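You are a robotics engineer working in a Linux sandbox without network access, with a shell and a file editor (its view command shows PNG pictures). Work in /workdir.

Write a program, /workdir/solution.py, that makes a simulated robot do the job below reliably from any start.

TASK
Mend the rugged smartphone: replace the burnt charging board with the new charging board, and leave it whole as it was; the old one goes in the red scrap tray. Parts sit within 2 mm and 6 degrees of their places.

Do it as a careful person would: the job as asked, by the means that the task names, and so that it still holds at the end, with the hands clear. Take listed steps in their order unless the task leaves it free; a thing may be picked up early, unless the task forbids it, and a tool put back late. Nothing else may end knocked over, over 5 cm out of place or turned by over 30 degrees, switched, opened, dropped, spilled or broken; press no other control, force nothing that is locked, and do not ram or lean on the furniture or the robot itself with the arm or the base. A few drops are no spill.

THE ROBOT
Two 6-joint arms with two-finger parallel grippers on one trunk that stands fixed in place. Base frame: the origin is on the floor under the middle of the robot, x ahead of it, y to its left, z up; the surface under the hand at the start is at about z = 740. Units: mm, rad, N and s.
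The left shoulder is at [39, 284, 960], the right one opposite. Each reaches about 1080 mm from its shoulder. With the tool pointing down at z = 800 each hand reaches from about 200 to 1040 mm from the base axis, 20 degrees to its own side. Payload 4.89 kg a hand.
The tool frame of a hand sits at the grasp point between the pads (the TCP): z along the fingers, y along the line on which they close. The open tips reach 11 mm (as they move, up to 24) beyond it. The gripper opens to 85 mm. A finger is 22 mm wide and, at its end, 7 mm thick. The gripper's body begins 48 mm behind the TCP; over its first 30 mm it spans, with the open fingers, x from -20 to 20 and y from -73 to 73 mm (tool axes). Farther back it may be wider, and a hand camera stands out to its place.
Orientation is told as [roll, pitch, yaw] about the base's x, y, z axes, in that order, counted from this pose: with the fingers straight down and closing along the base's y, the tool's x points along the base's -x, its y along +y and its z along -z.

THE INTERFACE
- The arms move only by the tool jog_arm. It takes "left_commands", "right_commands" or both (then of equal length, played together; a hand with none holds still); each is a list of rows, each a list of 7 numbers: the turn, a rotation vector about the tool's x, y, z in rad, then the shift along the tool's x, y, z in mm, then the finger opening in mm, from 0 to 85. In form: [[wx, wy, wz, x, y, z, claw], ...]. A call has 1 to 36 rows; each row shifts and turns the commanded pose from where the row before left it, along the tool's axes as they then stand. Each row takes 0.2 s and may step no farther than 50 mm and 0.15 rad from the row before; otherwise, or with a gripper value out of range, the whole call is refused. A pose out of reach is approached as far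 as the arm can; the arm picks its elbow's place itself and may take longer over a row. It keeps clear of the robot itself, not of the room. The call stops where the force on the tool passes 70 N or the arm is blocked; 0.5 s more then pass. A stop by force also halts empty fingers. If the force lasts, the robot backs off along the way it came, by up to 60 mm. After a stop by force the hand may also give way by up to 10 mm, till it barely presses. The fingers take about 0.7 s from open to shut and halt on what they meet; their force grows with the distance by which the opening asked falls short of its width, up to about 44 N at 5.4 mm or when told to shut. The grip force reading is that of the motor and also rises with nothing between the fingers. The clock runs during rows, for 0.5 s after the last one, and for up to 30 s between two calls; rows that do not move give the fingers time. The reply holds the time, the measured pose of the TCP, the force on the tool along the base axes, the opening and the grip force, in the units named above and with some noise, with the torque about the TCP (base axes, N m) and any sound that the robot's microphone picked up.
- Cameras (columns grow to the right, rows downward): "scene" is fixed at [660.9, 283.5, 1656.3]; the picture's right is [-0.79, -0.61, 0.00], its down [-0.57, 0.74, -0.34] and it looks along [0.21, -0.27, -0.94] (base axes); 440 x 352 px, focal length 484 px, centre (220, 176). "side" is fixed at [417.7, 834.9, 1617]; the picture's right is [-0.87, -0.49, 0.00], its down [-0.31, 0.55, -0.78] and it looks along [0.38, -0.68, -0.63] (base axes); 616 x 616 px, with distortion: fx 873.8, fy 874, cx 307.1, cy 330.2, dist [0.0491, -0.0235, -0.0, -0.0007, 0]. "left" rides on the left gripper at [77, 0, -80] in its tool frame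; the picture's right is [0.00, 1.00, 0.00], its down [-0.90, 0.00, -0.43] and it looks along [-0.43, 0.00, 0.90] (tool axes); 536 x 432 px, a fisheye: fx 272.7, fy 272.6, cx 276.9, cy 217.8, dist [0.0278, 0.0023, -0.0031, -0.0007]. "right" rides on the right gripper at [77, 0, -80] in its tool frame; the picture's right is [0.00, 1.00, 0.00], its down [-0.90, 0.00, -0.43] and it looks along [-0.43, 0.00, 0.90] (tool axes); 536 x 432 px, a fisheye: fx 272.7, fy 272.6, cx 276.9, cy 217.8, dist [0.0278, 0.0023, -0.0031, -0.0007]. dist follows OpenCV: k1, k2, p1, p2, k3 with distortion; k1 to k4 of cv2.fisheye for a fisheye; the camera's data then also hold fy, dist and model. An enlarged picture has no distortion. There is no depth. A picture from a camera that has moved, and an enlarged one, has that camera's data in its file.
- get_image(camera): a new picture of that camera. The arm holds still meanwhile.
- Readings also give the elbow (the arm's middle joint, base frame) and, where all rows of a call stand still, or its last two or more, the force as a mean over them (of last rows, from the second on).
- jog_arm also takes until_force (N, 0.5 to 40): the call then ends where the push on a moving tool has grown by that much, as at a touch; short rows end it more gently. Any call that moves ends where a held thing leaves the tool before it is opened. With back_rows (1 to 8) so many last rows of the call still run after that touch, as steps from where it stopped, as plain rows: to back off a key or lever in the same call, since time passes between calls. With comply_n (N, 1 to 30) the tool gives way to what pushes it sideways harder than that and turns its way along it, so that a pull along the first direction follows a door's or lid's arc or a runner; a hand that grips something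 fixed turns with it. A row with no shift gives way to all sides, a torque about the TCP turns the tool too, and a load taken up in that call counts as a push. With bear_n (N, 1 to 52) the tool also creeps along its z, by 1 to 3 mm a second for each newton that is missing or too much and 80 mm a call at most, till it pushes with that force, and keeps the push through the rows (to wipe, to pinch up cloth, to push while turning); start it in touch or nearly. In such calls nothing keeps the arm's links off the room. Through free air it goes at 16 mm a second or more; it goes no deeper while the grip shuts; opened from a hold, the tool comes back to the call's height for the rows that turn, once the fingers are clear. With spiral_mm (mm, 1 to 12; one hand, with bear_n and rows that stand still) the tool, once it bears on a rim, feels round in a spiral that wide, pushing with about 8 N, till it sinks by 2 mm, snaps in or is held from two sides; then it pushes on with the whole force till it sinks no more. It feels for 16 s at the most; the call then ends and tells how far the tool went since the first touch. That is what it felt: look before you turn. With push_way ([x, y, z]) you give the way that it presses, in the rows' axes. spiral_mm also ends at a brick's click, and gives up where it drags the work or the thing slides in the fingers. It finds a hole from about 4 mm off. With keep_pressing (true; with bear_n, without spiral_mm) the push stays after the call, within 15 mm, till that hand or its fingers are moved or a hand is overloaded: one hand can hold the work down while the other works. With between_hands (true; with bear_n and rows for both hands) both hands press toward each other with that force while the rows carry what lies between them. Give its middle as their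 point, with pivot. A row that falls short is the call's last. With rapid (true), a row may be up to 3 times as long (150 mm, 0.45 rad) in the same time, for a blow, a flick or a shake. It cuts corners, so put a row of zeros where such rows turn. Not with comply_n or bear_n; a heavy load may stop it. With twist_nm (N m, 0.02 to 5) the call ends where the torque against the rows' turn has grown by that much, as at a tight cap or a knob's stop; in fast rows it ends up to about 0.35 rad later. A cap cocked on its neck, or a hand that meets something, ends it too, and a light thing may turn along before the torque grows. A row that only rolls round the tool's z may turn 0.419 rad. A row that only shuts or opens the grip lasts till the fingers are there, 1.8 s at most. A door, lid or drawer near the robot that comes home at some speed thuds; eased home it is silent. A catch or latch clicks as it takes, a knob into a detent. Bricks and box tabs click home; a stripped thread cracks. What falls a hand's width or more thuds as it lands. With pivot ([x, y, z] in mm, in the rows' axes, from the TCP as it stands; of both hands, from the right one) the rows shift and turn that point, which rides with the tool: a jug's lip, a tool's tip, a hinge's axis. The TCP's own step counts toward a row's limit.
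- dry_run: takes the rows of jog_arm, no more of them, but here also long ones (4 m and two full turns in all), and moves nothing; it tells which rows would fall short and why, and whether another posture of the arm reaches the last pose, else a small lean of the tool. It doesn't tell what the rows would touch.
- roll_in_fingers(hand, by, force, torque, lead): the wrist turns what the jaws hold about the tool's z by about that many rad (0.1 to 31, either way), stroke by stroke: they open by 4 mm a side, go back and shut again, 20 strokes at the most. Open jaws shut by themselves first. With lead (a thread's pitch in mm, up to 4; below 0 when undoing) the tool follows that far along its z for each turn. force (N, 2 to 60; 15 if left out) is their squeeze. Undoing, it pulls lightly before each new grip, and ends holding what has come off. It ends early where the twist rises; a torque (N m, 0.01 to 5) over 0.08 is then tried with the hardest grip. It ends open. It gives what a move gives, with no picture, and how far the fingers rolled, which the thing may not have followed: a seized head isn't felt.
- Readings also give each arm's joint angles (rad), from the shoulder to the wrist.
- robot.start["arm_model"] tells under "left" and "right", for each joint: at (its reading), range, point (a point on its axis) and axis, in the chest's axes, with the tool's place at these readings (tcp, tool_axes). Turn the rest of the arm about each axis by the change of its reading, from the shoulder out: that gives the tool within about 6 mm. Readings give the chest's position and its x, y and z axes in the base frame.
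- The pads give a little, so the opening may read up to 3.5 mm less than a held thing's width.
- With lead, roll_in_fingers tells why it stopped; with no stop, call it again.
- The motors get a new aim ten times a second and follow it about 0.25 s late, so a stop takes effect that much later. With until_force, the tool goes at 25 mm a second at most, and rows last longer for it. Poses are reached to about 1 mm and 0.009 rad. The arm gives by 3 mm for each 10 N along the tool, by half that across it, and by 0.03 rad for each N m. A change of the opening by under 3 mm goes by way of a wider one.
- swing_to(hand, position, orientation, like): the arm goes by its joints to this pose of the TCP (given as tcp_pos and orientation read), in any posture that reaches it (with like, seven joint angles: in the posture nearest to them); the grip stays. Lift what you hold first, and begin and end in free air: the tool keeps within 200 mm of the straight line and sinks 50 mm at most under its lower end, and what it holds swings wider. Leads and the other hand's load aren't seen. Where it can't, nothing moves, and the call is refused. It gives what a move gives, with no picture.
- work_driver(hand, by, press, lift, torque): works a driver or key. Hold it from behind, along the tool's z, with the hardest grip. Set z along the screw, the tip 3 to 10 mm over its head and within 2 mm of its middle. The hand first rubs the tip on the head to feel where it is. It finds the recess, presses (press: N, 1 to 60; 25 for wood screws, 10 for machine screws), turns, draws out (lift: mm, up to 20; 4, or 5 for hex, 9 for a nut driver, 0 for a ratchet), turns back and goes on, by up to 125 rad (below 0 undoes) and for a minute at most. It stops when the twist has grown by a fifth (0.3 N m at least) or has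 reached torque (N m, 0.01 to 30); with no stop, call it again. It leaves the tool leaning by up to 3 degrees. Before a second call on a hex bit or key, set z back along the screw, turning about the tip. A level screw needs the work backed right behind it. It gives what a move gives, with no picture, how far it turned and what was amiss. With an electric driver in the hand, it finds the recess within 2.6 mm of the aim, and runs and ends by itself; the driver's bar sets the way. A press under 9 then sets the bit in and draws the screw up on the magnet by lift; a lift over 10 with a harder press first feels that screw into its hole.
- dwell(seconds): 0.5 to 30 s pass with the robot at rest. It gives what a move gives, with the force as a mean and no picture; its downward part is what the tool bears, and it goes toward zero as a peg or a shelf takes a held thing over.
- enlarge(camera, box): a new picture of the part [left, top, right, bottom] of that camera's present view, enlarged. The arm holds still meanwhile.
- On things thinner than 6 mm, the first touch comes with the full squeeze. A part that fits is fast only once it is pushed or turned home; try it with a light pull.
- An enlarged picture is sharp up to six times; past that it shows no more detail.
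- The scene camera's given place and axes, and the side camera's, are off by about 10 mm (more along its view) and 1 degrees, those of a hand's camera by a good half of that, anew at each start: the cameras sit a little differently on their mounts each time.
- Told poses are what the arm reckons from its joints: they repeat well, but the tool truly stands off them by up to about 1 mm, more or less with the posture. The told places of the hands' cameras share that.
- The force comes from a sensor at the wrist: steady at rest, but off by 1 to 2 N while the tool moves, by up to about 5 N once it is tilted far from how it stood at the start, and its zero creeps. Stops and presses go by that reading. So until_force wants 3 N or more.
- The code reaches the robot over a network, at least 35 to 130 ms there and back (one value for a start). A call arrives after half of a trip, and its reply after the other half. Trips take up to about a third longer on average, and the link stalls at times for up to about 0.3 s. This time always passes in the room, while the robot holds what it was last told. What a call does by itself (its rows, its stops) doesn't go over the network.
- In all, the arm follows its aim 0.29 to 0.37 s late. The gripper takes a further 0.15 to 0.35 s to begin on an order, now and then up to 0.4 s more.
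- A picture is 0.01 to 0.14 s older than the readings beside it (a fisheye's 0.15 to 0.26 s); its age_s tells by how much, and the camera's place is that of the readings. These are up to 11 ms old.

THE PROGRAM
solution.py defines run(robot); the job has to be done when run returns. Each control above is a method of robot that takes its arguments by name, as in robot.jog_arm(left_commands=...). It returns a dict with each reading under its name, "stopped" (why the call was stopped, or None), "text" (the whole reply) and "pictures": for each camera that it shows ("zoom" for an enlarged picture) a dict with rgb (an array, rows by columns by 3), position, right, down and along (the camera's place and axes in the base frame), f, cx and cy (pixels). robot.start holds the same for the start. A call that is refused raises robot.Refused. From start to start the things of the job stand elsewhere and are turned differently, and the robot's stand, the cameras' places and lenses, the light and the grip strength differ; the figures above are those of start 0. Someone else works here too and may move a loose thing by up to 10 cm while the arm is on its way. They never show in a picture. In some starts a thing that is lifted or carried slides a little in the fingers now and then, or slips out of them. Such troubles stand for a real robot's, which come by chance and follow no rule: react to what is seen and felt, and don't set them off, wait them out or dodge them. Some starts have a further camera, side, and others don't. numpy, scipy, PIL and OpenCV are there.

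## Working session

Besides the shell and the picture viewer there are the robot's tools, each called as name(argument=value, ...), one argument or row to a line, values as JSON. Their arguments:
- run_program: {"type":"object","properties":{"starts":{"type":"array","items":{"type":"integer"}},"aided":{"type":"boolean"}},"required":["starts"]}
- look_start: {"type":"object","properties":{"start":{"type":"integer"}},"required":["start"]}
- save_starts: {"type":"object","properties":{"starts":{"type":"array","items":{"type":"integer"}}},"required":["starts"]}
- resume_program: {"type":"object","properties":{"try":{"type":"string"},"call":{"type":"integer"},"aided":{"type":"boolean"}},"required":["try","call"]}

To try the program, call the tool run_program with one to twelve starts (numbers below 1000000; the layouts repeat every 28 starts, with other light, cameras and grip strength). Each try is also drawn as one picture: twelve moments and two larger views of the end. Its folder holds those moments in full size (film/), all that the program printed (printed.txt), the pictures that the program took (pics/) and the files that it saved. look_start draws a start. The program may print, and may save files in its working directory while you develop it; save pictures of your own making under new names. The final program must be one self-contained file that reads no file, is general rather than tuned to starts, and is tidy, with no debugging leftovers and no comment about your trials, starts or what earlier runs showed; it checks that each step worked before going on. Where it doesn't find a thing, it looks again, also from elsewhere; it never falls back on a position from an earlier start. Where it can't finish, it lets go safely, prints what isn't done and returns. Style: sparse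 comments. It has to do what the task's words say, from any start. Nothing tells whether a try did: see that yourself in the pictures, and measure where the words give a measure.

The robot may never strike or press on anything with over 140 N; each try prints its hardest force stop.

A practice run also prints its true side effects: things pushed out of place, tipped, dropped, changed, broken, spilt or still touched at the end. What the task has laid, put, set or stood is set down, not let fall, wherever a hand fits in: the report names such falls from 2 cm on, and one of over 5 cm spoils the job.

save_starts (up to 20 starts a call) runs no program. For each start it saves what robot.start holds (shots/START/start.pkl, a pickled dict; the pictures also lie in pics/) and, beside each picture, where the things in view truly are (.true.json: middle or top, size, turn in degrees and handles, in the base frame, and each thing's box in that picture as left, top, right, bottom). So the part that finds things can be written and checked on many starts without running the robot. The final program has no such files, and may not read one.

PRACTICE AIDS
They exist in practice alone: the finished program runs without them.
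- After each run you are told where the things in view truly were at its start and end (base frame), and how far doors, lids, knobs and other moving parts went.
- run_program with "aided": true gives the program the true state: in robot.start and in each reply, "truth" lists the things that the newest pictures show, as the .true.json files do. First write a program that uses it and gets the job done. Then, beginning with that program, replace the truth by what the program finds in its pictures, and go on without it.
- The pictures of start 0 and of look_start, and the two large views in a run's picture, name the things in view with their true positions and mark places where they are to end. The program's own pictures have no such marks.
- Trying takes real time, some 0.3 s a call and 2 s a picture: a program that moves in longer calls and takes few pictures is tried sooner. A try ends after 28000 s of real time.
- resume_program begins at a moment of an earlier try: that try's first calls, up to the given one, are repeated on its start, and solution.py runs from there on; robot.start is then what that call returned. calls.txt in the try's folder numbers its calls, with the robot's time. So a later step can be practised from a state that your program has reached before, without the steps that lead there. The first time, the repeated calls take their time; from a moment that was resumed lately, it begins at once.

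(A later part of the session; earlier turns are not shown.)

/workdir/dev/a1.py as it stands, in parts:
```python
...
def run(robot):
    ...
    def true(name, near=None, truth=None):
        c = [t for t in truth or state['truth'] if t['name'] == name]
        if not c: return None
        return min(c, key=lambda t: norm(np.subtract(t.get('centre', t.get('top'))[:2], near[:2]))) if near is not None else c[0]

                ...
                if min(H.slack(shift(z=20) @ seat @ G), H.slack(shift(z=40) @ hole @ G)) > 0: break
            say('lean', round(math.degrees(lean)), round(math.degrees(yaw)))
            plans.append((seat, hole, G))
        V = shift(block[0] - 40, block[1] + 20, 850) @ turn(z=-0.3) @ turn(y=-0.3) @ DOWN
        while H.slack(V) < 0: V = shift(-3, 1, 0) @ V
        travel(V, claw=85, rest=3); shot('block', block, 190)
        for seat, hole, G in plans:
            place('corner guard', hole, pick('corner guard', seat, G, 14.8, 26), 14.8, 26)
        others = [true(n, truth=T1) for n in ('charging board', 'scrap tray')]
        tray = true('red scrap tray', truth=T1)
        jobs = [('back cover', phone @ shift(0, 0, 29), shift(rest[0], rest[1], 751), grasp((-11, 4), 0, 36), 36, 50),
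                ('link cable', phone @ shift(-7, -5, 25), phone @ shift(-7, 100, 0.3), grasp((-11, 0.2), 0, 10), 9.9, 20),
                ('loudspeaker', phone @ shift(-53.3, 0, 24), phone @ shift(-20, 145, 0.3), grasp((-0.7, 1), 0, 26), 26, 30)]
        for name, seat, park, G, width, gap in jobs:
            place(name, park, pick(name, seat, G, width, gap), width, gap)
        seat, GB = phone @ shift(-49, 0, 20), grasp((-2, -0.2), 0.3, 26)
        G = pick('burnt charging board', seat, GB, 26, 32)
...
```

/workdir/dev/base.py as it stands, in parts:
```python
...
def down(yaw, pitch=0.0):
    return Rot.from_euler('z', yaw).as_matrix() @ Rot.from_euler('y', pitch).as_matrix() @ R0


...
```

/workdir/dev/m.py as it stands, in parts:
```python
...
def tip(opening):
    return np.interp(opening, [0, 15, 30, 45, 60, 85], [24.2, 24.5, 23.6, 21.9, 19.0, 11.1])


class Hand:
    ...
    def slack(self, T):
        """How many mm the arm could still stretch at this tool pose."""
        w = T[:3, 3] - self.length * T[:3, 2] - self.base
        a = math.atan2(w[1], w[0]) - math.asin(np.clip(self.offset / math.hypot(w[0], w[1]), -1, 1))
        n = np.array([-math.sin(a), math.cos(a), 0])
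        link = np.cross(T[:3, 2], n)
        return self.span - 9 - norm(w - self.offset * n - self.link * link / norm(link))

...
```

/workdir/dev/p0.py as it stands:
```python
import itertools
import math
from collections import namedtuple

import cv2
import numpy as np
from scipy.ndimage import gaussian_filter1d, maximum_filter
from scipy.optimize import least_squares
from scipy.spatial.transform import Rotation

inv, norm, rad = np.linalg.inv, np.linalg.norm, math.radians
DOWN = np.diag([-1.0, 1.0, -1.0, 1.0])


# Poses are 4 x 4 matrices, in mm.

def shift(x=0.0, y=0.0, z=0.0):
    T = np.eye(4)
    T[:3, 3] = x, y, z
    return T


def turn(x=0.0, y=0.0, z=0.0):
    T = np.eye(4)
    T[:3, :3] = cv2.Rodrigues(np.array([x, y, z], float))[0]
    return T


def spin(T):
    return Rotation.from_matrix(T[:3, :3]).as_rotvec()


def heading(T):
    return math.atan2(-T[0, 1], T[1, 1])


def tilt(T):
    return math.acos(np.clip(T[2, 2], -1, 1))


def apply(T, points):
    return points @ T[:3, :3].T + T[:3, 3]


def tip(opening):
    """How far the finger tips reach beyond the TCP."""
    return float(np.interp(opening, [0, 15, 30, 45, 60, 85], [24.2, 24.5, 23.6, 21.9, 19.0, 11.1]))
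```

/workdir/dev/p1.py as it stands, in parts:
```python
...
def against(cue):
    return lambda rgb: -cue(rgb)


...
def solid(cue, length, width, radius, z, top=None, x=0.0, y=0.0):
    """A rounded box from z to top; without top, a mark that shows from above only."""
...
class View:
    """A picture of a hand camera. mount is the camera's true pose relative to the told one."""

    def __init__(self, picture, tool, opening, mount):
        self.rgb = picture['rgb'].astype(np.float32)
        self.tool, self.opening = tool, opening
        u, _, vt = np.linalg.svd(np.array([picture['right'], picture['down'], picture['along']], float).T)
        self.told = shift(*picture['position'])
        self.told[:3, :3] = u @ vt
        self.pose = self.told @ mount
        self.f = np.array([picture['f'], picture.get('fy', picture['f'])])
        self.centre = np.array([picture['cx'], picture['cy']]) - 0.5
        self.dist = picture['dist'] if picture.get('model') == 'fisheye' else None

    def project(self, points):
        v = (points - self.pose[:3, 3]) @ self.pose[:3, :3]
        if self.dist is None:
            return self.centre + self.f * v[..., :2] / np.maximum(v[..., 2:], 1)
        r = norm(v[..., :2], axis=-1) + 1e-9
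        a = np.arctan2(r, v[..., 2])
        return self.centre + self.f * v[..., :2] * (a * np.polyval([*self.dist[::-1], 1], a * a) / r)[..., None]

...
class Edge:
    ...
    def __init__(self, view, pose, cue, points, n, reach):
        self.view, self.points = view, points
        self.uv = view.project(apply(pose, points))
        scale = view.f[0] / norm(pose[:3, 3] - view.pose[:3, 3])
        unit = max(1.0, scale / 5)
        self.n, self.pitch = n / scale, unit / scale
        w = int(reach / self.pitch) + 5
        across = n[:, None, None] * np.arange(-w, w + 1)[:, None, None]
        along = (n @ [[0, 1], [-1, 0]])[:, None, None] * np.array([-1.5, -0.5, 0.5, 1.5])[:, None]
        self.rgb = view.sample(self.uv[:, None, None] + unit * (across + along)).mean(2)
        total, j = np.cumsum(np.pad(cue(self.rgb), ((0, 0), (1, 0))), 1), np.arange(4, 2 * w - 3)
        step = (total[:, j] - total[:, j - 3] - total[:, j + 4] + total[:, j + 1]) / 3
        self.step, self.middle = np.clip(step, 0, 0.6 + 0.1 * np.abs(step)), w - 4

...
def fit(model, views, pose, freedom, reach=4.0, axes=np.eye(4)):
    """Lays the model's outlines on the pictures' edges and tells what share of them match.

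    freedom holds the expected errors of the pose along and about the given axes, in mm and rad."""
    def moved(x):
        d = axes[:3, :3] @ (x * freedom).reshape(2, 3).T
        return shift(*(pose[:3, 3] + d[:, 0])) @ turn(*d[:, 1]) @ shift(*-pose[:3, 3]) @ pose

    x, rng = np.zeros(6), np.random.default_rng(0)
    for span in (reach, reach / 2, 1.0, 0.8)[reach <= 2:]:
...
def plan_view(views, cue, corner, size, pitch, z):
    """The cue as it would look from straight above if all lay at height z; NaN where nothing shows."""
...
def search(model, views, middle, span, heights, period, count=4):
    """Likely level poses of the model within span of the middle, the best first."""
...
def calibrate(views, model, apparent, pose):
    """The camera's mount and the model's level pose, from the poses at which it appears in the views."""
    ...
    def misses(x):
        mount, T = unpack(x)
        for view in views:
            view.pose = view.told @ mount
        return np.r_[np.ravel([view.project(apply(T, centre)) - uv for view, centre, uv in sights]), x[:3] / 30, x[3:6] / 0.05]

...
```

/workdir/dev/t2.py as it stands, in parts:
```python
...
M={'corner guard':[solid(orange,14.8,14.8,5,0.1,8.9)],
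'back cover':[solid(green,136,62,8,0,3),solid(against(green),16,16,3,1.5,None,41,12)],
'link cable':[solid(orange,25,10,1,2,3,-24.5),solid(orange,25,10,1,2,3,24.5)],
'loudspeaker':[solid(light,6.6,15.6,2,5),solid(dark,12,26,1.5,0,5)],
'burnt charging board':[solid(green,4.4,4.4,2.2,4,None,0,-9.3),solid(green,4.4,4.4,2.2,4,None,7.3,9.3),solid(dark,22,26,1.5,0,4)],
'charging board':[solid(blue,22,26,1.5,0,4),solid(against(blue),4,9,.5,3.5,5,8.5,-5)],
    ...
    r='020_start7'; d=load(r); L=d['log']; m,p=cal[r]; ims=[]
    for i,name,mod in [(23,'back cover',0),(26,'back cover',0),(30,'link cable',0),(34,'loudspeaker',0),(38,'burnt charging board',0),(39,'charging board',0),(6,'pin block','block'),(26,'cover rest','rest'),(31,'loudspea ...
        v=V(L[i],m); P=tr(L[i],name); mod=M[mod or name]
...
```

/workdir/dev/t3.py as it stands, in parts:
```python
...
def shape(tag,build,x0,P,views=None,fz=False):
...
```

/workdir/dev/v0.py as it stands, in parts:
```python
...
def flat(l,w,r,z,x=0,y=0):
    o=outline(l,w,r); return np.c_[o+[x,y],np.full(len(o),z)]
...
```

View /workdir/tmp/m.png

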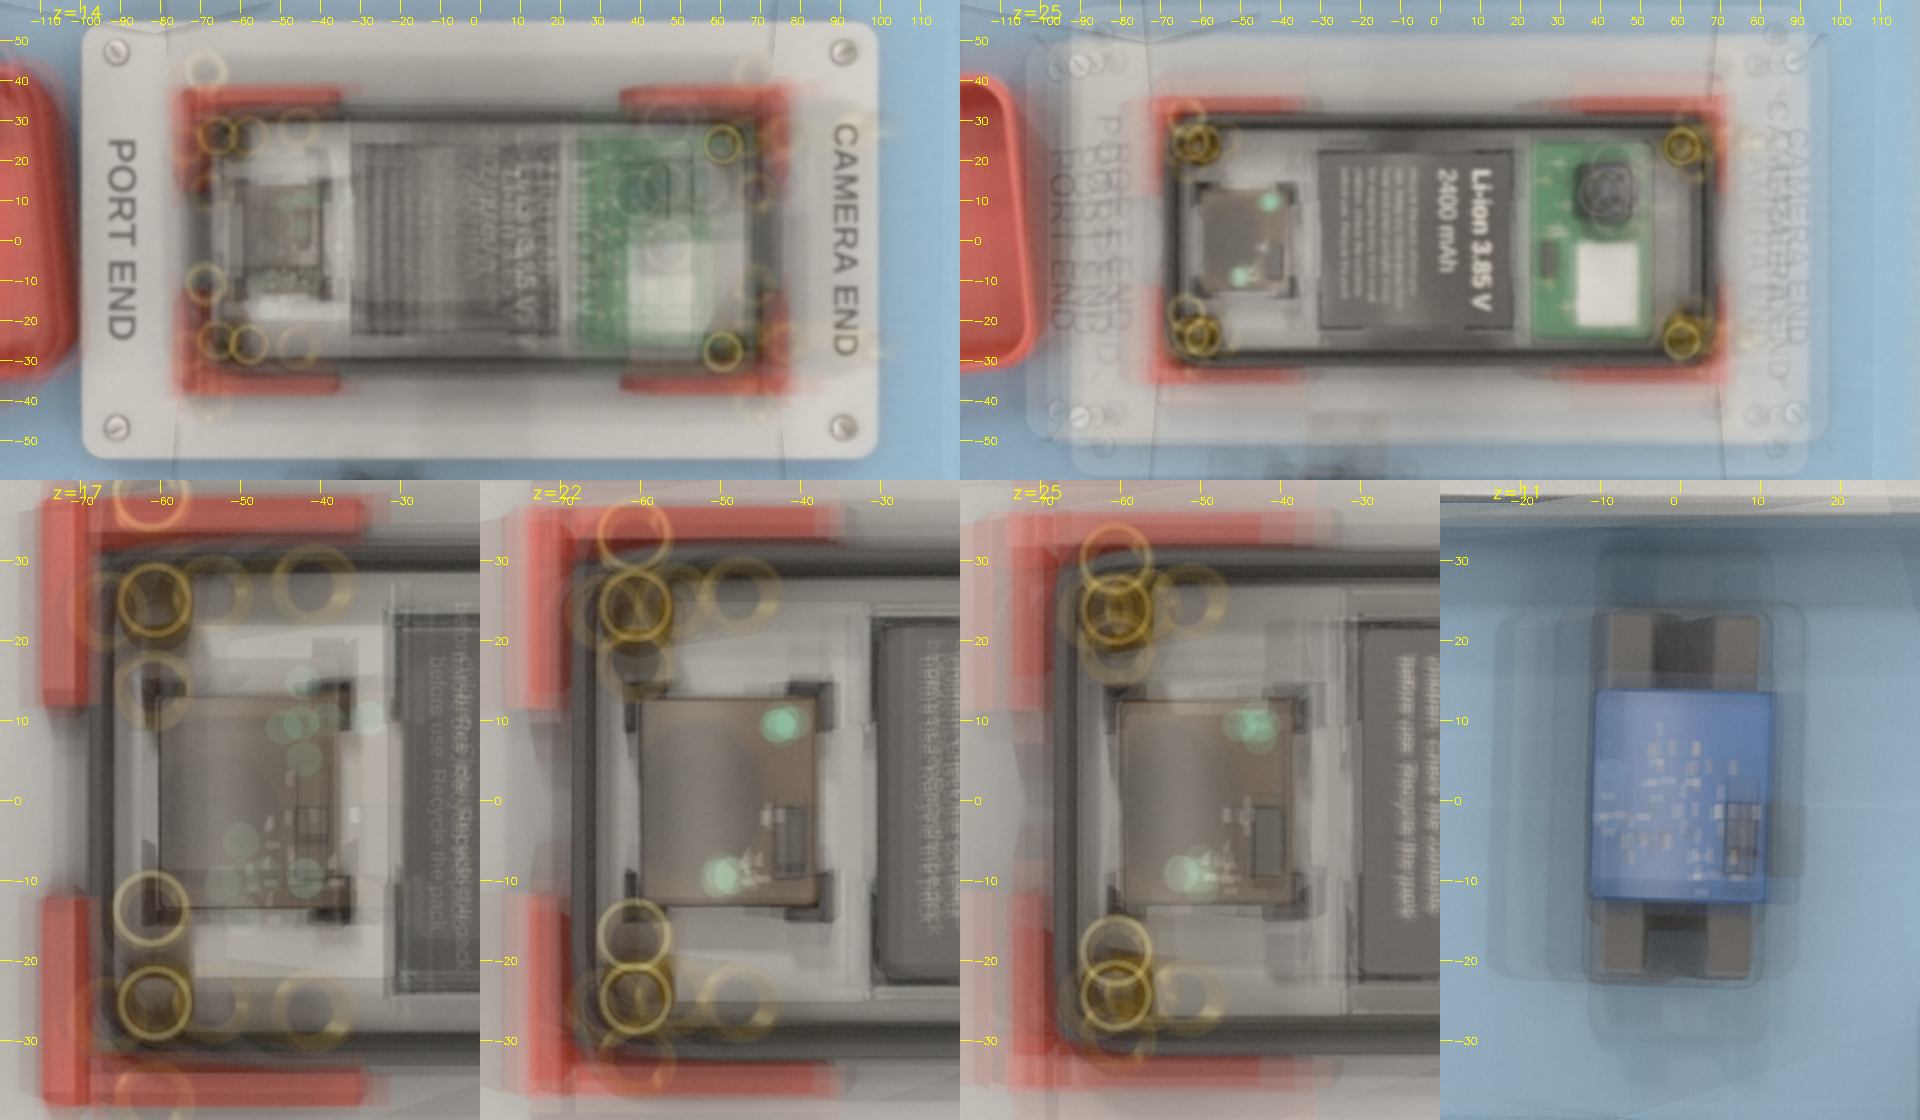

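```bash
cd /workdir/dev; python3 - <<'E'
s=open('p0.py').read()
s=s.replace('''def heading(T):
    return math.atan2(-T[0, 1], T[1, 1])


def tilt(T):
    return math.acos(np.clip(T[2, 2], -1, 1))


def apply(T, points):
    return points @ T[:3, :3].T + T[:3, 3]
''','''def heading(T):
    return np.arctan2(-T[..., 0, 1], T[..., 1, 1])


def tilt(T):
    return np.arccos(np.clip(T[..., 2, 2], -1, 1))


def apply(T, points):
    return points @ T[:3, :3].T + T[:3, 3]


def apart(A, B):
    return norm(A[:3, 3] - B[:3, 3])
''')
s=s.replace("return float(np.interp(opening, [0, 15, 30, 45, 60, 85], [24.2, 24.5, 23.6, 21.9, 19.0, 11.1]))","return np.interp(opening, [0, 15, 30, 45, 60, 85], [24.2, 24.5, 23.6, 21.9, 19.0, 11.1])")
open('p0.py','w').write(s)
s=open('p1.py').read()
s=s.replace('''mount is the camera's true pose relative to the told one."""''','''mount takes the camera's told pose to its true one, in the tool frame."""''')
s=s.replace("        self.pose = self.told @ mount\n","        self.correct(mount)\n")
s=s.replace("    def project(self, points):","    def correct(self, mount):\n        self.pose = self.tool @ mount @ inv(self.tool) @ self.told\n\n    def project(self, points):")
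s=s.replace("            view.pose = view.told @ mount\n","            view.correct(mount)\n")
s=s.replace("scale = view.f[0] / norm(pose[:3, 3] - view.pose[:3, 3])","scale = view.f[0] / max(30, (pose[:3, 3] - view.pose[:3, 3]) @ view.pose[:3, 2])")
open('p1.py','w').write(s)
E
cat > p2.py <<'E'
# The things. Each frame lies under the middle of its thing, with x toward the phone's camera end.

Box = namedtuple('Box', 'length width low top x y', defaults=(0.0, 0.0))
Grasp = namedtuple('Grasp', 'pose width worth')
Place = namedtuple('Place', 'base pose slack ways')
PLAY = 6.0
CORNERS = [(1, -1), (1, 1), (-1, -1), (-1, 1)]
POSTS = [(60.2 * i, 23.2 * j) for i, j in CORNERS]
HOLES = [60, 20, -20, -60]


def grid(box, pitch):
    spans = (box.x - box.length / 2, box.length), (box.y - box.width / 2, box.width), (box.low, box.top - box.low)
    return np.array(list(itertools.product(*(a + np.linspace(0, d, math.ceil(d / pitch) + 1) for a, d in spans))))


def usual(x, z, lean, width):
    """A grasp across y with the fingers' near lower corner at (x, z)."""
    return Grasp(shift(x, 0, z) @ turn(y=-lean) @ DOWN @ shift(-11, 0, -tip(width)), width, 1.0)


class Thing:
    """model is what the camera sees of it, boxes what the fingers meet, turns its symmetry about z."""

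    def __init__(self, name, model, boxes, turns=1, need=0.6, grasps=(), latches=False, loose=False):
        self.name, self.model, self.boxes, self.need = name, model, boxes, need
        self.twins = [turn(z=2 * math.pi * k / turns) for k in range(turns)]
        self.grasps, self.latches, self.loose = list(grasps), latches, loose
        self.points = np.vstack([grid(box, 4) for box in boxes])
        self.radius = norm(self.points[:, :2], axis=1).max()
        self.pose = self.seat = self.spare = None
        self.latched = False

    def twin(self, pose, like):
        """Of the poses that look the same, the one nearest to another."""
        return max((pose @ T for T in self.twins), key=lambda T: np.trace(T[:3, :3].T @ like[:3, :3]))

    def any_grasps(self):
        """All ways to take one of its boxes between the fingers, whatever lies around it."""
        found = []
        frames = [turn(z=k * math.pi / 2) for k in range(4)] + [turn(x=k * math.pi / 2) for k in (1, -1)]
        offsets = np.array(list(itertools.product(np.arange(-18, 19, 1.5), np.arange(-10, 10.1, 1))))
        clouds = [grid(box, 1.5) for box in self.boxes]
        for frame, cloud in itertools.product(frames, clouds):
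            centre = shift(*cloud.mean(0)) @ frame
            local = [apply(inv(centre), c) for c in clouds]
            width = np.ptp(apply(inv(centre), cloud)[:, 1])
            if not 3 < width < 75 or np.ptp(cloud[:, 0]) < 5:
                continue
            flank = np.unique(np.vstack([c[np.abs(np.abs(c[:, 1]) - width / 2) < 0.1] for c in local]) * [1, 0, 1], axis=0)
            beyond = np.unique(np.vstack([c[np.abs(c[:, 1]) > width / 2 + 0.3] for c in local]) * [1, 0, 1], axis=0)
            for lean in np.radians(np.arange(0, 360, 9)):
                R = turn(y=-lean) @ DOWN

                def covered(points, margin):
                    p = apply(inv(R), points)
                    return np.sum((np.abs(p[:, 0] - offsets[:, :1]) < 11 + margin) & (p[:, 2] < offsets[:, 1:] + margin), 1)

                area = covered(flank, -0.8) / len(flank) * np.prod(np.ptp(flank, axis=0)[::2])
                for k in np.flatnonzero((area > 5) & (covered(beyond, 0.7) == 0)):
                    x, z = offsets[k]
                    worth = math.sqrt(min(area[k], 40) / 40) - 0.008 * abs(x) - 0.15 * (width > 40)
                    found.append(Grasp(centre @ R @ shift(x, 0, z - tip(width)), width, worth))
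        return found


def make_guard(k):
    leaning = [usual(-11 + 6 * min(1, a / 0.4), 1 - 0.5 * min(1, a / 0.4), a, 15) for a in np.radians(np.arange(0, 37, 2))]
    return Thing(f'corner guard {k + 1}', [solid(orange, 4.4, 4.4, 2.2, -5.6, 0), solid(orange, 15, 15, 5, 0.3, 8.7)],
                 [Box(15, 6, 0, 9), Box(6, 15, 0, 9), Box(12, 12, 0, 9), Box(4, 4, -6, 0)], 4, 0.7,
                 [g._replace(pose=turn(z=i * math.pi / 2) @ g.pose) for g in leaning for i in range(4)], latches=True)


def make_board(name, model):
    return Thing(name, model, [Box(22, 26, 0, 3.5), Box(4, 9, 3.5, 5, 7.5, -5)], 1, 0.5, [usual(-2, 0, 0.3, 26)])


def make_phone():
    boxes = [Box(199, 109, 0, 14), Box(136, 62, 14, 18), Box(48, 44, 18, 25, -6), Box(2, 48, 18, 23, -31),
             Box(30, 50, 18, 24.5, 39), Box(14, 14, 24, 32, 41, 12)]
    for (i, j), post in zip(CORNERS, POSTS):
        boxes += [Box(40, 6, 14, 19, 54.5 * i, 34 * j), Box(6, 25, 14, 19, 71.5 * i, 24.5 * j),
                  Box(68, 3, 14, 29, 34 * i, 29.5 * j), Box(3, 31, 14, 29, 66.5 * i, 15.5 * j),
                  Box(8, 8, 18, 32, *post), Box(5, 6, 18, 22, -49.5 + 10.5 * i, 12 * j)]
    return Thing('phone', [solid(orange, 15, 15, 5, 32.3, 40.7, *post) for post in POSTS], boxes, 2)


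def gripper(widths):
    """Points on the outside of the gripper, in the tool frame, when it is opened for each of these widths."""
    across = np.linspace(0, 7 + PLAY / 2, 4)
    finger = np.array([(x, y, 0) for x in np.linspace(-11, 11, 9) for y in across]
                      + [(x, y, -z) for x in (-11, 11) for y in across for z in (3, 6, 9, 13, 18, 26, 38)]
                      + [(x, y, z) for x in (-7, 7) for y, z in ((13, -11), (17, -13), (32, -45))])
    finger = finger + np.c_[0 * widths, widths / 2, tip(widths)][:, None]
    body = [*itertools.product((-20, 20), (-73, 0, 73), (-48,)), *itertools.product((60, 95), (-25, 0, 25), (-68, -95))]
    return np.hstack([finger, finger * [1, -1, 1], np.broadcast_to(body, (len(widths), len(body), 3))])


class Stuck(Exception):
    """The job cannot go on."""


class Upset(Exception):
    """A move did not go as meant: the load slipped, or the arm did not get there."""


class Hand:
    def __init__(self, robot, side):
        self.robot, self.side = robot, side
        self.sound, self.holds = '', None
        self.read(robot.start)
        self.aim, self.claw = self.pose.copy(), min(85.0, self.opening)
        model = robot.start['arm_model'][side]
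        points, n, z = np.array(model['point']), np.array(model['axis'][1]), np.array(model['tool_axes'][2])
        wrist = points[6] + z * ((points[5] - points[6]) @ z)
        self.base = points[0] + robot.start['chest position']
        self.span = sum(norm(np.cross(points[b] - points[a], n)) for a, b in ((1, 3), (3, 4)))
        self.length, self.link = norm(model['tcp'] - wrist), norm(wrist - points[5])
        self.offset = (wrist - points[0]) @ n

    def read(self, reply):
        self.pose = shift(*reply[self.side + '_tcp_pos'])
        self.pose[:3, :3] = Rotation.from_euler('xyz', reply[self.side + '_orientation']).as_matrix() @ DOWN[:3, :3]
        self.opening = reply[self.side + '_opening']
        self.stopped = reply.get('stopped') or ''
        heard = ' '.join(line for line in reply.get('text', '').split('\n') if line.startswith('heard'))
        if 'snap' in heard or 'pop' in heard:
            self.sound = max(('snap', 'pop'), key=heard.rfind)

    def reaches(self, T):
        w = T[..., :3, 3] - self.length * T[..., :3, 2] - self.base
        a = np.arctan2(w[..., 1], w[..., 0]) - np.arcsin(np.clip(self.offset / norm(w[..., :2], axis=-1), -1, 1))
        n = np.stack([-np.sin(a), np.cos(a), 0 * a], -1)
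        link = np.cross(T[..., :3, 2], n)
        return norm(w - self.offset * n - self.link * link / norm(link, axis=-1, keepdims=True), axis=-1) < self.span - 10

    def play(self, rows, **options):
        self.read(self.robot.jog_arm(**{self.side + '_commands': rows}, **options))
        self.claw = rows[-1][6]
        for row in rows:
            self.aim = self.aim @ shift(*row[3:6]) @ turn(*row[:3])
        off = inv(self.aim) @ self.pose
        if self.stopped or options or norm(off[:3, 3]) > 2.5 or norm(spin(off)) > 0.02:
            self.aim = self.pose.copy()
        if self.holds is not None and abs(self.opening - self.holds) > 2:
            raise Upset
        return not self.stopped

    def move(self, *goals, step=45.0, claw=None, rest=0, **options):
        claw = float(self.claw if claw is None else claw)
        rows, T = [], self.aim
        for goal in goals:
            w, d = spin(inv(T) @ goal), goal[:3, 3] - T[:3, 3]
            n = max(1, math.ceil(norm(d) / step), math.ceil(norm(w) / 0.14))
            for i in range(n):
                rows.append([float(v) for v in (*w / n, *(T @ turn(*w * i / n))[:3, :3].T @ d / n, claw)])
            T = goal
        rows += [[0.0] * 6 + [claw]] * rest
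        return all(self.play(rows[i:i + 36], **options) for i in range(0, len(rows), 36))

    def grip(self, claw):
        self.holds = None
        self.play([[0.0] * 6 + [float(claw)]])

    def rise(self, height, **options):
        return self.move(shift(z=height) @ self.aim, **options)

    def feel(self, z, force=3):
        """Straight down to a touch that is expected at height z."""
        steps = [shift(z=z + d - self.pose[2, 3]) @ self.aim for d in range(3, -5, -1) if z + d < self.pose[2, 3]]
        return not self.move(*steps or [self.aim], step=2.5, until_force=force)

    def centre(self, goal):
        """The arm lands up to 1 mm off, so it steps aside and comes back until it stands true."""
        for k in range(10):
            miss, twist = goal[:3, 3] - self.pose[:3, 3], spin(goal @ inv(self.pose))
            if norm(miss[:2]) < 0.3 + 0.03 * k and norm(twist) < 0.007 + 0.001 * k:
                return
            if norm(miss) > 5:
                raise Upset
            T = turn(*twist * (abs(twist) > 0.0045)) @ self.aim
            T[:3, 3] = self.aim[:3, 3] + 0.7 * miss
            self.move(shift(2 * math.cos(2.4 * k), 2 * math.sin(2.4 * k), 2) @ T, T)


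E
cat > p3.py <<'E'
class Bench:
    """What is known of the things on the bench, and the looking that keeps it true."""

    def __init__(self, robot):
        self.robot, self.hand = robot, Hand(robot, 'left')
        self.table, self.mount, self.load = 740.0, np.eye(4), np.zeros((0, 3))
        self.lens = View(robot.start['pictures']['left'], self.hand.pose, self.hand.opening, self.mount)
        self.phone, self.guards = make_phone(), [make_guard(k) for k in range(4)]
        self.cover = Thing('back cover', [solid(green, 136, 61.9, 8.5, 2.2, 2.7), solid(against(green), 16, 16, 3, 2.4, None, 41, 12)],
                           [Box(136, 62, 0, 3), Box(70, 36, 3, 10)], 1, 0.6, [usual(-11, 4, 0, 36)])
        self.cable = Thing('link cable', [solid(orange, 73.7, 9.8, 0.5, 1.1, 1.5), solid(pale, 24, 9.8, 1, 3.8)],
                           [Box(74, 10, 0, 1.5), Box(24, 10, 0, 4)], 2, 0.6, [usual(-11, 0.2, 0, 10)], latches=True)
        self.speaker = Thing('loudspeaker', [solid(dark, 12, 26, 1.4, 0.3, 4.9), solid(light, 7.2, 15.2, 2.3, 5.2)],
                             [Box(12, 26, 0, 5)], 2, 0.6, [usual(-0.3, 1, 0, 26)], latches=True)
        self.burnt = make_board('burnt charging board', [solid(dark, 21.9, 25.9, 1.2, 0.4, 3.2),
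                                                         solid(green, 4.5, 4.5, 2.25, 3.4, None, -0.4, -9.55),
                                                         solid(green, 4.2, 4.2, 2.1, 3.4, None, 6.6, 9.55)])
        self.board = make_board('new charging board', [solid(blue, 21.9, 25.9, 1.2, 0.4, 3.2),
                                                       solid(against(blue), 4.4, 9, 0.4, 4, None, 7.5, -5)])
        self.block = Thing('pin block', [solid(pale, 30, 150, 4, 10)] + [solid(dark, 6, 6, 3, 10, None, 0, y) for y in HOLES],
                           [Box(30, 150, 0, 10)], 2, 0.55, loose=True)
        self.rest = Thing('cover rest', [solid(against(mat), 100, 130, 3, 0, 3)],
                          [Box(100, 130, 0, 3), Box(6, 126, 3, 11, -28), Box(6, 126, 3, 11, 28)], 2, 0.4, loose=True)
        self.tray = Thing('scrap tray', [solid(red, 100, 75, 10, 22, 24.5)],
                          [Box(100, 75, 0, 4), *(Box(100, 6, 4, 25, 0, y) for y in (-34.5, 34.5)),
                           *(Box(6, 75, 4, 25, x) for x in (-47, 47))], 2, 0.4, loose=True)
        self.stand = Thing('spares rest', [], [Box(24, 50, 0, 3), Box(5.5, 46, 3, 11, -6.5), Box(5.5, 46, 3, 11, 6.5)])
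        self.ground = Thing('mat', [], [Box(1, 1, -1, 0)])
        self.things = [self.phone, *self.guards, self.cover, self.cable, self.speaker, self.burnt, self.board,
                       self.block, self.rest, self.tray, self.stand]

    def others(self, thing=None):
        return [t for t in self.things if t is not thing and t.pose is not None]

    def relief(self, without, margin):
        """A function that tells the height of what lies under points, with all outlines widened by the margin."""
        corner, shapes = np.array([350, -500]), []
        for thing in self.others(without):
            for b in thing.boxes:
                points = apply(thing.pose, grid(b._replace(length=max(b.length + 2 * margin, 0.1), width=max(b.width + 2 * margin, 0.1)), 999))
                shapes.append((points[:, 2].max(), cv2.convexHull(np.int32((points[:, 1::-1] - corner[::-1]) * 32))))
        height = np.full((1700, 2400), self.table, np.float32)
        for top, outline in sorted(shapes, key=lambda shape: shape[0]):
            cv2.fillConvexPoly(height, outline, float(max(top, self.table)), shift=4)

        def under(points):
            index = np.clip(((points[..., :2] - corner) * 2 + 0.5).astype(int), 0, np.array(height.shape) - 1)
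            return height[index[..., 0], index[..., 1]]
        return under

    def travel(self, goal, stay_up=False, **options):
        """Up, across at a height that clears everything, and down."""
        hand = self.hand
        a, b = hand.aim.copy(), goal.copy()
        swing = turn(z=(heading(b) - heading(a)) / 2)
        middle = swing @ a @ turn(*spin(inv(swing @ a) @ inv(swing) @ b) / 2)
        points = np.vstack([gripper(np.array([15.0]))[0], self.load])
        tops = [apply(t.pose, t.points)[:, 2].max() for t in self.others()]
        z = max(tops + [self.table + 32]) + 7 - min((points @ T[2, :3]).min() for T in (a, middle, b))
        a[2, 3], b[2, 3] = max(a[2, 3], z), max(b[2, 3], z)
        middle[:3, 3] = (a[:3, 3] + b[:3, 3]) / 2
        path = [a, a, middle, b] + ([] if stay_up or b[2, 3] == goal[2, 3] else [b, goal])
        hand.move(*path, step=45 if hand.holds is None else 20, **options)
        if apart(hand.pose, path[-1]) > 6:
            raise Upset

    def go_see(self, T, claw=85):
        """To this pose, or as near to it as the arm reaches, and long enough at rest for a picture."""
        T = T.copy()
        while not self.hand.reaches(T):
            T[:2, 3] += 0.004 * (self.hand.base[:2] - T[:2, 3])
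        self.travel(T, True, claw=claw if self.hand.holds is None else None, rest=3)

    def above(self, point, height, yaw=0.0, x=0.0, y=0.0):
        self.go_see(shift(*point[:2], self.table + height) @ turn(z=yaw) @ shift(x, y) @ DOWN)

    def picture(self, point=None, size=None):
        """The whole view, or an enlarged one of a field of this size around the point."""
        hand, lens = self.hand, self.lens
        if point is None:
            return View(self.robot.get_image(camera='left')['pictures']['left'], hand.pose, hand.opening, self.mount)
        lens.pose = hand.pose @ self.mount @ inv(lens.tool) @ lens.told
        frame = np.array(lens.rgb.shape[1::-1])
        half = np.clip(lens.f[0] * math.atan(size / 2 / norm(point - lens.pose[:3, 3])), 20, frame.min() / 2)
        centre = np.clip(lens.project(point), half, frame - half)
        reply = self.robot.enlarge(camera='left', box=[int(v) for v in (*(centre - half), *(centre + half))])
        return View(reply['pictures']['zoom'], hand.pose, hand.opening, self.mount)

    def portrait(self, thing, pose, margin=35):
        return self.picture(apply(pose, thing.model[-1].points.mean(0) * [0, 0, 1]), 2 * thing.radius + margin)

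    def find_phone(self):
        """Finds the phone by its guards, and from them how the hand camera truly sits."""
        phone = self.phone
        for station in ((720, 60), (760, -150), (760, 260), (600, 60)):
            self.above(station, 290)
            for pose, worth in search(phone.model, [self.picture()], (760, station[1]), (300, 330), [self.table], math.pi, 2):
                if worth > 0.6 and self.gauge(phone.twin(pose, np.eye(4))):
                    return
        raise Stuck('the phone was not found')

    def gauge(self, pose):
        phone, hand, views, apparent = self.phone, self.hand, [], []
        for yaw, x, y in ((1.57, 0, 0), (0, -10, 55), (0, -10, -55), (-1.57, 0, 0)):
            self.above(pose[:3, 3], 110, yaw, x, y)
            views.append(self.picture(apply(pose, np.array([0, 0, 36])), 175))
            for seen, _ in search(phone.model, views[-1:], pose[:2, 3], 35, self.table + np.array([-10, 0, 10]), math.pi, 1):
                apparent.append(fit(phone.model, views[-1:], phone.twin(seen, pose), (5, 5, 10, 0.02, 0.02, 0.05), 6).pose)
        if len(apparent) < len(views):
            return False
        _, pose, error = calibrate(views, phone.model, apparent, pose)
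        if error > 1.5:
            return False
        hump = shift(z=39 + tip(0)) @ shift(*pose[:3, 3]) @ DOWN
        self.travel(shift(z=25) @ hump, claw=0, rest=2)
        if not (hand.feel(hump[2, 3]) or hand.feel(hump[2, 3] - 8) or hand.feel(hump[2, 3] - 16)):
            return False
        error = hand.pose[2, 3] - hump[2, 3]
        hand.rise(20)
        self.table += error
        self.mount, pose, _ = calibrate(views, phone.model, [pose] * len(views), shift(z=error) @ pose)
        lids = [fit(self.cover.model, views, pose @ T @ shift(z=29), (1, 1, 1, 0, 0, 0.01), 2).score for T in phone.twins]
        phone.pose, self.ground.pose = pose @ phone.twins[np.argmax(lids)], shift(z=self.table)
        seats = [(*post, 32) for post in POSTS] + [(0, 0, 29), (-7, -5, 25), (-53.8, 0, 24), (-49.45, 0, 20)]
        for part, seat in zip([*self.guards, self.cover, self.cable, self.speaker, self.burnt], seats):
            part.pose = phone.pose @ shift(*seat)
        return True

    def survey(self):
        middle, views = self.phone.pose[:3, 3] - [40, 0, 0], []
        for y in (-110, 110):
            self.above(middle, 260, 0, -20, y)
            views.append(self.picture())
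        for thing, z in ((self.block, 0), (self.tray, 0), (self.rest, 0), (self.board, 11)):
            poses = search(thing.model, views, middle, (260, 380), [self.table + z], 2 * math.pi / len(thing.twins), 3)
            if not any(self.examine(thing, thing.twin(pose, np.eye(4))) for pose, _ in poses):
                self.find(thing, middle)

    def glance(self, thing):
        """Whether one picture shows the thing level and about where it is thought to be."""
        freedom, reach = ((4, 4, 0.3, 0, 0, 0.04), 8) if thing.loose else ((1.5, 1.5, 0.15, 0.003, 0.003, 0.05), 4)
        found = fit(thing.model, [self.portrait(thing, thing.pose)], thing.pose, freedom, reach)
        if found.share < thing.need + 0.1 * (not thing.loose) or apart(found.pose, thing.pose) > 0.6 * reach:
            return False
        thing.pose = found.pose
        return True

    def identify(self, thing, views, poses):
        """The best fit, in any attitude, near these level poses."""
        if thing.loose:
            return max((fit(thing.model, views, pose, (6, 6, 0.3, 0, 0, 0.08), 10) for pose in poses), key=lambda f: f.score)
        low, high = self.relief(thing, -1), self.relief(thing, 1.5)
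        sockets = [self.phone.pose @ shift(*post, 32) for post in POSTS]
        sockets += [self.block.pose @ shift(0, y, 10) for y in HOLES if self.block.pose is not None]

        def rated(found):
            points = apply(found.pose, thing.points)
            amiss = max((low(points) - points[:, 2]).max(), (points[:, 2] - high(points)).min())
            if thing in self.guards and tilt(found.pose) < 0.5 and min(apart(found.pose, T) for T in sockets) < 5:
                amiss = 0
            return found._replace(score=found.score - 5 * np.clip(amiss - 1.5, 0, 4) - 2 * tilt(found.pose))

        if thing in self.guards:
            attitudes = [turn(z=rad(yaw)) @ turn(y=rad(lean)) for lean in (0, 25, 51, 90, 135, 180)
                         for yaw in range(0, 360 if lean % 180 else 90, 30)]
        else:
            leans = [(0, 0), (180, 0)] + [v for a in (-22, 22, -50, 50, -90, 90) for v in ((a, 0), (0, a))
                                          if abs(a) < 25 or thing.radius < 25 or (v[0] and thing is self.cable)]
            attitudes = [turn(z=yaw) @ turn(*np.radians(lean)) for lean in leans for yaw in np.arange(0, 2 * math.pi / len(thing.twins), math.pi / 2)]
        centre = shift(z=thing.model[-1].points[:, 2].mean())
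        starts = [pose @ centre @ R @ inv(centre) for pose in poses for R in attitudes]
        fits = sorted((rated(fit(thing.model, views, T, (3, 3, 4, 0.2, 0.2, 0.2), 5)) for T in starts), key=lambda f: -f.score)
        return max((rated(fit(thing.model, views, f.pose, (2, 2, 2, 0.15, 0.15, 0.15), 3)) for f in fits[:5]), key=lambda f: f.score)

    def rival(self, thing, pose):
        """Whether another thing of the same look is known to be there."""
        alike = self.guards if thing in self.guards else [self.burnt, self.board] if thing is self.burnt else []
        return any(t is not thing and t.pose is not None and apart(t.pose, pose) < 9 for t in alike)

    def examine(self, thing, pose):
        """Looks at a place from several sides; whether the thing is there, in any attitude."""
        views = []
        for yaw in (0,) if thing.loose else sorted((-1.5, 0, 1.5), key=lambda a: -a * heading(self.hand.pose)):
            self.above(pose[:3, 3], pose[2, 3] - self.table + 65 + 0.7 * thing.radius, yaw, 20)
            views.append(self.portrait(thing, pose, 55))
        heights = [self.table] if thing.loose else np.arange(max(self.table, pose[2, 3] - 15), pose[2, 3] + 16, 3)
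        poses = [p for p, _ in search(thing.model, views, pose[:2, 3], 18, heights, 2 * math.pi / len(thing.twins), 3) if not self.rival(thing, p)]
        found = self.identify(thing, views, poses[:1] or [pose])
        if found.share < thing.need or self.rival(thing, found.pose):
            return False
        thing.pose = thing.twin(found.pose, np.eye(4) if thing.pose is None else thing.pose)
        return True

    def find(self, thing, near):
        """Searches the bench field by field, from this place outward."""
        span, middle, tried = 90 + 0.6 * thing.radius * thing.loose, self.phone.pose[:2, 3], []
        fields = [near[:2] + 1.6 * span * np.array(k) for k in itertools.product(range(-3, 4), range(-5, 6))]
        fields = [f for f in fields if np.all(np.abs(f - middle + [40, 0]) < [270, 400])]
        heights = self.table + np.arange(0, 1 if thing.loose else 40, 6)
        for field, yaw in [(near[:2], 0), (near[:2], -1.5)] + [(f, 0) for f in sorted(fields, key=lambda f: norm(f - near[:2]))[1:]]:
            views = []
            for y in (-45, 45):
                self.above(field, 170, yaw, 25, y)
                views.append(self.picture(np.r_[field, self.table + 15], 2 * (span + thing.radius)))
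            poses = search(thing.model, views, field, span, heights, 2 * math.pi / len(thing.twins), 8)
            poses = [p for p, _ in poses if not self.rival(thing, p) and all(apart(p, q) > 10 for q in tried)]
            for found in sorted((self.identify(thing, views, [p]) for p in poses[:4]), key=lambda f: -f.score)[:2]:
                if found.share > 0.75 * thing.need and not self.rival(thing, found.pose):
                    tried.append(found.pose)
                    if self.examine(thing, found.pose):
                        return
        raise Stuck(f'the {thing.name} was not found')

    def free_spots(self, part, near):
        """Places on the bare mat with room for the part and the fingers, the nearest first."""
        if self.hand.holds is None:
            self.above(near, 190, 0, -10)
        else:
            self.hand.rise(0, rest=3)
        corner, pitch = np.array(near[:2]) - 260, 3
        bare = np.nan_to_num(plan_view([self.picture()], mat, corner, (174, 174), pitch, self.table)) > 0.5
        bare = cv2.morphologyEx(np.uint8(bare), cv2.MORPH_CLOSE, np.ones((2, 2), np.uint8))
        points = np.dstack([*np.meshgrid(*(c + pitch * np.arange(174) for c in corner), indexing='ij'), np.full(bare.shape, self.table)])
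        bare[self.relief(part, 2)(points) > self.table + 1] = 0
        room = pitch * cv2.distanceTransform(np.pad(bare, 1), cv2.DIST_L2, 5)[1:-1, 1:-1]
        cost = norm(points[..., :2] - near[:2], axis=-1) + 6 * np.maximum(part.radius + 28 - room, 0)
        spots = []
        for k in np.argsort(cost, axis=None):
            T = shift(*points.reshape(-1, 3)[k])
            if room.flat[k] > max(part.radius + 6, 24) and all(apart(T, S) > 50 for S in spots) and self.hand.reaches(T @ shift(25, 0, 60) @ DOWN):
                spots.append(T)
                if len(spots) == 3:
                    break
        return [shift(*T[:2, 3]) for T in spots]


class Repair(Bench):
    def mat_place(self, part, near, leans=(0,)):
        ways = []
        for k, spot in enumerate(self.free_spots(part, near)):
            for lean, side, yaw in itertools.product(leans, range(4), np.radians(np.arange(-135, 181, 45))):
                R = turn(z=yaw) @ turn(*rad(lean) * np.array([math.cos(side * math.pi / 2), math.sin(side * math.pi / 2)]))
                if lean or not side:
                    cost = 0.15 * k + (lean / 60 if lean else 0.2 * abs(heading(part.twin(R, np.eye(4)) if part in self.guards else R)))
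                    ways.append((cost, spot @ shift(z=-apply(R, part.points)[:, 2].min()) @ R))
        return Place(self.ground, np.eye(4), (math.inf, math.inf, 2, 0.1, math.inf), ways)

    def choose(self, part, grasps, places, picking=True, leeway=0.0):
        """The best grasp with a way to set the part down, such that the gripper has room at both ends."""
        if not grasps:
            return None
        tight, wide = self.relief(part, 0.5), self.relief(part, 2)
        G, widths, worth = (np.array(column) for column in zip(*grasps))

        def rating(pose, k):
            T = pose @ G[k]
            lean, yaw, value = tilt(T @ DOWN), np.abs(heading(T)), np.full(len(k), -np.inf)
            i = np.flatnonzero((lean < rad(50)) & (yaw < 2.1) & (np.abs(T[:, 2, 1]) < 0.6))
            i = i[self.hand.reaches(T[i]) & self.hand.reaches(shift(z=45) @ T[i])]
            for j in np.array_split(i, len(i) // 4000 + 1):
                points = gripper(widths[k[j]]) @ T[j, :3, :3].transpose(0, 2, 1) + T[j, None, :3, 3]
                room = [(points[..., 2] - under(points)).min(1) for under in (tight, wide)]
                value[j] = np.where(room[0] > -leeway, 0.15 * np.clip(room[0], 0, 1) + 0.2 * (room[1] > 0), -np.inf)
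            return (value if not leeway else np.minimum(value, 0)) - 0.15 * yaw - 0.5 * lean ** 2 - 0.6 * np.maximum(-T[:, 0, 2], 0) ** 2

        k = np.arange(len(G))
        worth = worth + (rating(part.pose, k) if picking else 0)
        k, best = k[worth > -np.inf], (-np.inf, None)
        ways = [(cost, place, way) for extra, place in places for cost, way in ((c + extra, w) for c, w in place.ways)]
        for cost, place, way in sorted(ways, key=lambda w: w[0]):
            k = k[worth[k] + 0.35 - cost > best[0]]
            if len(k):
                value = worth[k] + rating(place.base.pose @ place.pose @ way, k) - cost
                if value.max() > best[0]:
                    best = value.max(), (grasps[k[value.argmax()]], place, way)
        return best[1]

    def plan(self, part, place, failed):
        """The usual grasp if that will do; else any grasp that brings the part to a better place or attitude."""
        def untried(grasps):
            return [g._replace(worth=g.worth - 0.4 * sum(np.trace(g.pose[:3, :3].T @ f[:3, :3]) > 2.8 for f in failed)) for g in grasps]

        if tilt(part.pose) < 0.15 and len(failed) < 2:
            plan = self.choose(part, part.grasps, [(0, place)], leeway=1.5)
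            if plan:
                return plan
        grasps = untried([g for g in part.any_grasps() if (part.pose[2] @ g.pose[:, 2]) < -0.64])
        places = [(0.4, self.mat_place(part, part.pose[:3, 3], (0, 51, 90, 110)))] + [(0, part.spare)] * bool(part.spare)
        return self.choose(part, grasps, places) or self.choose(part, grasps, places, leeway=3)

    def hover(self, part, T, width, up=np.array([0, 0, 1.0])):
        """The lowest pose over T from which the gripper can step aside without touching."""
        under, points = self.relief(part, 3), apply(T, gripper(np.array([width]))[0])
        height = next((h for h in range(12, 60, 3) if np.all((points + h * up)[:, 2] > under(points + h * up) - 0.5)), 60)
        return shift(*height * up) @ T

    def pick(self, part, grasp):
        """Returns the grasp as it came to be, or None."""
        hand, T = self.hand, part.pose @ grasp.pose
        up = np.array([0, 0, 1]) - T[:3, 1] * T[2, 1]
        over = self.hover(part, T, grasp.width, up / norm(up))
        self.travel(over, claw=grasp.width + PLAY)
        hand.centre(over)
        hand.move(shift(*up / up[2] * (T[2, 3] - hand.pose[2, 3])) @ hand.aim, step=2, until_force=3)
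        if hand.pose[2, 3] - T[2, 3] < 3:
            hand.grip(0)
            if abs(hand.opening - grasp.width) < 2:
                # The fingers centre and square the part; only what is off in their plane remains.
                off = inv(grasp.pose) @ inv(part.pose) @ hand.pose
                grasp = grasp._replace(pose=grasp.pose @ shift(off[0, 3], 0, off[2, 3]) @ turn(y=spin(off)[1]))
                hand.holds, self.load = hand.opening, apply(inv(grasp.pose), part.points)
                part.latched = False
                hand.move(shift(*6 * up) @ hand.aim, step=1.5)
                return grasp
            hand.grip(max(hand.opening, grasp.width) + PLAY)
        hand.move(over, step=5)
        return None

    def in_hand(self, part, grasp):
        """The grasp as the camera shows it, for the part may have slid."""
        pose = self.hand.pose @ inv(grasp.pose)
        view, level = self.portrait(part, pose), turn(z=heading(self.hand.pose))
        narrow = fit(part.model, [view], pose, (0.4, 0.4, 2, 0.005, 0.04, 0.01), 5, level)
        wide = fit(part.model, [view], pose, (2, 0.5, 4, 0.005, 0.2, 0.01), 8, level)
        found = wide if wide.score > narrow.score + 5 else narrow
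        return grasp._replace(pose=inv(found.pose) @ self.hand.pose) if found.share > 0.4 else grasp

    def deliver(self, part, grasp, place, way):
        hand, base = self.hand, place.base
        for _ in range(3):
            self.travel(base.pose @ place.pose @ way @ grasp.pose, True, rest=3)
            if not base.loose or self.glance(base):
                break
            self.find(base, base.pose[:3, 3])
            plan = self.choose(part, [grasp], [(0, place)], False, 1.5)
            if plan is None:
                raise Upset
            way = plan[2]
        goal = base.pose @ place.pose @ way
        for dx, dy in ((0, 0), (0, 0), (0.6, 0), (-0.6, 0), (0, 0))[:5 if place.slack[0] < 3 else 1]:
            grasp = self.in_hand(part, grasp)
            T = shift(dx, dy) @ goal @ grasp.pose
            over = self.hover(part, T, grasp.width)
            hand.move(over, step=10)
            hand.centre(over)
            hand.sound = ''
            touched = hand.feel(T[2, 3]) or hand.feel(T[2, 3] - 7)
            part.latched = hand.sound == 'snap'
            if part.latched or (touched and hand.pose[2, 3] < T[2, 3] + 1.1) or place.slack[0] > 3:
                break
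            hand.move(over, step=4, rest=3)
        else:
            hand.feel(T[2, 3])
        self.let_go(grasp.width)
        part.pose, part.latched = goal, hand.sound == 'snap'

    def let_go(self, width):
        self.hand.grip(min(85, width + PLAY))
        self.load = np.zeros((0, 3))
        self.hand.rise(14, step=5)

    def set_aside(self, part):
        """Puts down whatever is left in the fingers, on the bare mat if it can."""
        hand = self.hand
        hand.holds = None
        if hand.claw == 0 and hand.opening > 2:
            hand.holds = hand.opening
            try:
                hand.rise(max(0, self.table + 75 - hand.pose[2, 3]), step=10)
                for spot in self.free_spots(part, hand.pose[:3, 3])[:1]:
                    self.travel(shift(*(spot[:2, 3] - hand.pose[:2, 3])) @ hand.aim, True)
                hand.feel(self.table + 20)
            except Upset:
                pass
            self.let_go(hand.opening)
        self.load = np.zeros((0, 3))

    def press(self, part):
        T = part.pose @ self.choose(part, part.grasps, [(0, part.seat)], leeway=9)[0].pose
        T[2, 3] += max(box.top for box in part.boxes) - 1
        self.travel(shift(z=12) @ T, claw=0, rest=2)
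        self.hand.sound = ''
        self.hand.feel(T[2, 3], 5)
        self.hand.rise(12, step=4)
        part.latched = self.hand.sound == 'snap'

    def lies(self, part, place, ease=1.0):
        goal = place.base.pose @ place.pose
        off = inv(goal) @ part.twin(part.pose, goal)
        return np.all(np.abs([*off[:3, 3], tilt(off), heading(off)]) < ease * np.array(place.slack))

    def locate(self, part, T):
        """Looks for the part from over the tool pose T, then from all sides, then elsewhere."""
        if T is not None and tilt(part.pose) < 0.15:
            self.go_see(shift(z=48) @ T, self.hand.claw if self.hand.claw > 10 else 40)
            if self.glance(part):
                return False
        if not self.examine(part, part.pose):
            self.find(part, part.pose[:3, 3])
        return True

    def bring(self, part, place):
        """Takes the part to the place, as often as it takes until the pictures show it there."""
        hand, failed, presses = self.hand, [], 0
        plan = self.choose(part, part.grasps, [(0, place)], leeway=1.5)
        sure = self.locate(part, plan and part.pose @ plan[0].pose)
        if part.seat is None:
            part.seat = Place(self.phone, inv(self.phone.pose) @ part.pose, (1, 1, 0.9, 0.05, 0.06), [(0, T) for T in part.twins[:4 if part in self.guards else 1]])
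        for _ in range(12):
            if place is part.seat and self.lies(part, place, 3) and not (part.latched and self.lies(part, place, 1.3)):
                sure = sure or self.locate(part, None)
                if presses < 2 and self.lies(part, place, 3) and ((part.latches and not presses) or not self.lies(part, place)):
                    presses += 1
                    self.press(part)
                    sure = self.locate(part, None)
            if self.lies(part, place, 1.3 if part.latched else 1):
                return
            plan = self.plan(part, place, failed)
            if plan is None:
                raise Stuck(f'the fingers cannot get at the {part.name}')
            source = part.pose[:3, 3]
            try:
                grasp = self.pick(part, plan[0])
                if grasp:
                    failed, presses = [], 0
                    self.deliver(part, grasp, *plan[1:])
                else:
                    failed.append(plan[0].pose)
                sure = self.locate(part, shift(z=-14) @ hand.pose if grasp else None)
            except Upset:
                self.set_aside(part)
                back = source - hand.pose[:3, 3]
                self.find(part, hand.pose[:3, 3] + back * min(1, 50 / (norm(back) + 1)))
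                sure = True
        raise Stuck(f'the {part.name} would not stay in its place')

    def steps(self):
        yield 'find the phone and the other things'
        Hand(self.robot, 'right').move(shift(450, -450, 1100) @ DOWN)
        self.find_phone()
        self.survey()
        self.stand.pose = self.board.pose @ shift(z=-11)
        yaws = [(0, turn(z=rad(a))) for a in range(0, 360, 10)]
        for guard, y in zip(self.guards, HOLES):
            guard.spare = Place(self.block, shift(0, y, 10), (1.6, 1.6, 2, 0.15, math.inf), yaws)
        self.cover.spare = Place(self.rest, shift(z=11), (20, 25, 2, 0.1, math.inf), [(0, T) for T in self.rest.twins])
        self.burnt.spare = Place(self.tray, shift(z=4), (46, 34, 14, math.inf, math.inf),
                                 [(0.6 * a + 0.01 * abs(x), shift(x, 0, 11 * math.sin(a) + 3.5 * bool(flip)) @ T @ turn(y=-a) @ turn(x=flip))
                                  for a in (0, 0.1, 0.2, 0.3, 0.4) for x in (0, -15, 15) for _, T in yaws for flip in (0, math.pi)])
        for part in (*self.guards, self.cover, self.cable, self.speaker, self.burnt):
            yield f'take out the {part.name}'
            self.bring(part, part.spare or self.mat_place(part, self.phone.pose[:3, 3]))
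        self.board.seat = self.burnt.seat
        for part in (self.board, self.speaker, self.cable, self.cover, *self.guards[::-1]):
            yield f'put in the {part.name}'
            self.bring(part, part.seat)


def run(robot):
    job, step = Repair(robot), None
    try:
        for step in job.steps():
            pass
        print('Done: the new charging board is in, the phone is closed and the burnt board is in the scrap tray.')
    except (Stuck, Upset, robot.Refused) as trouble:
        job.set_aside(job.cable)
        print(f'Not done: {step}, and all that follows ({trouble or "the arm did not get there"}).')
    job.hand.rise(max(0, job.table + 180 - job.hand.pose[2, 3]), claw=85)
E
```

```text
(no output)
```

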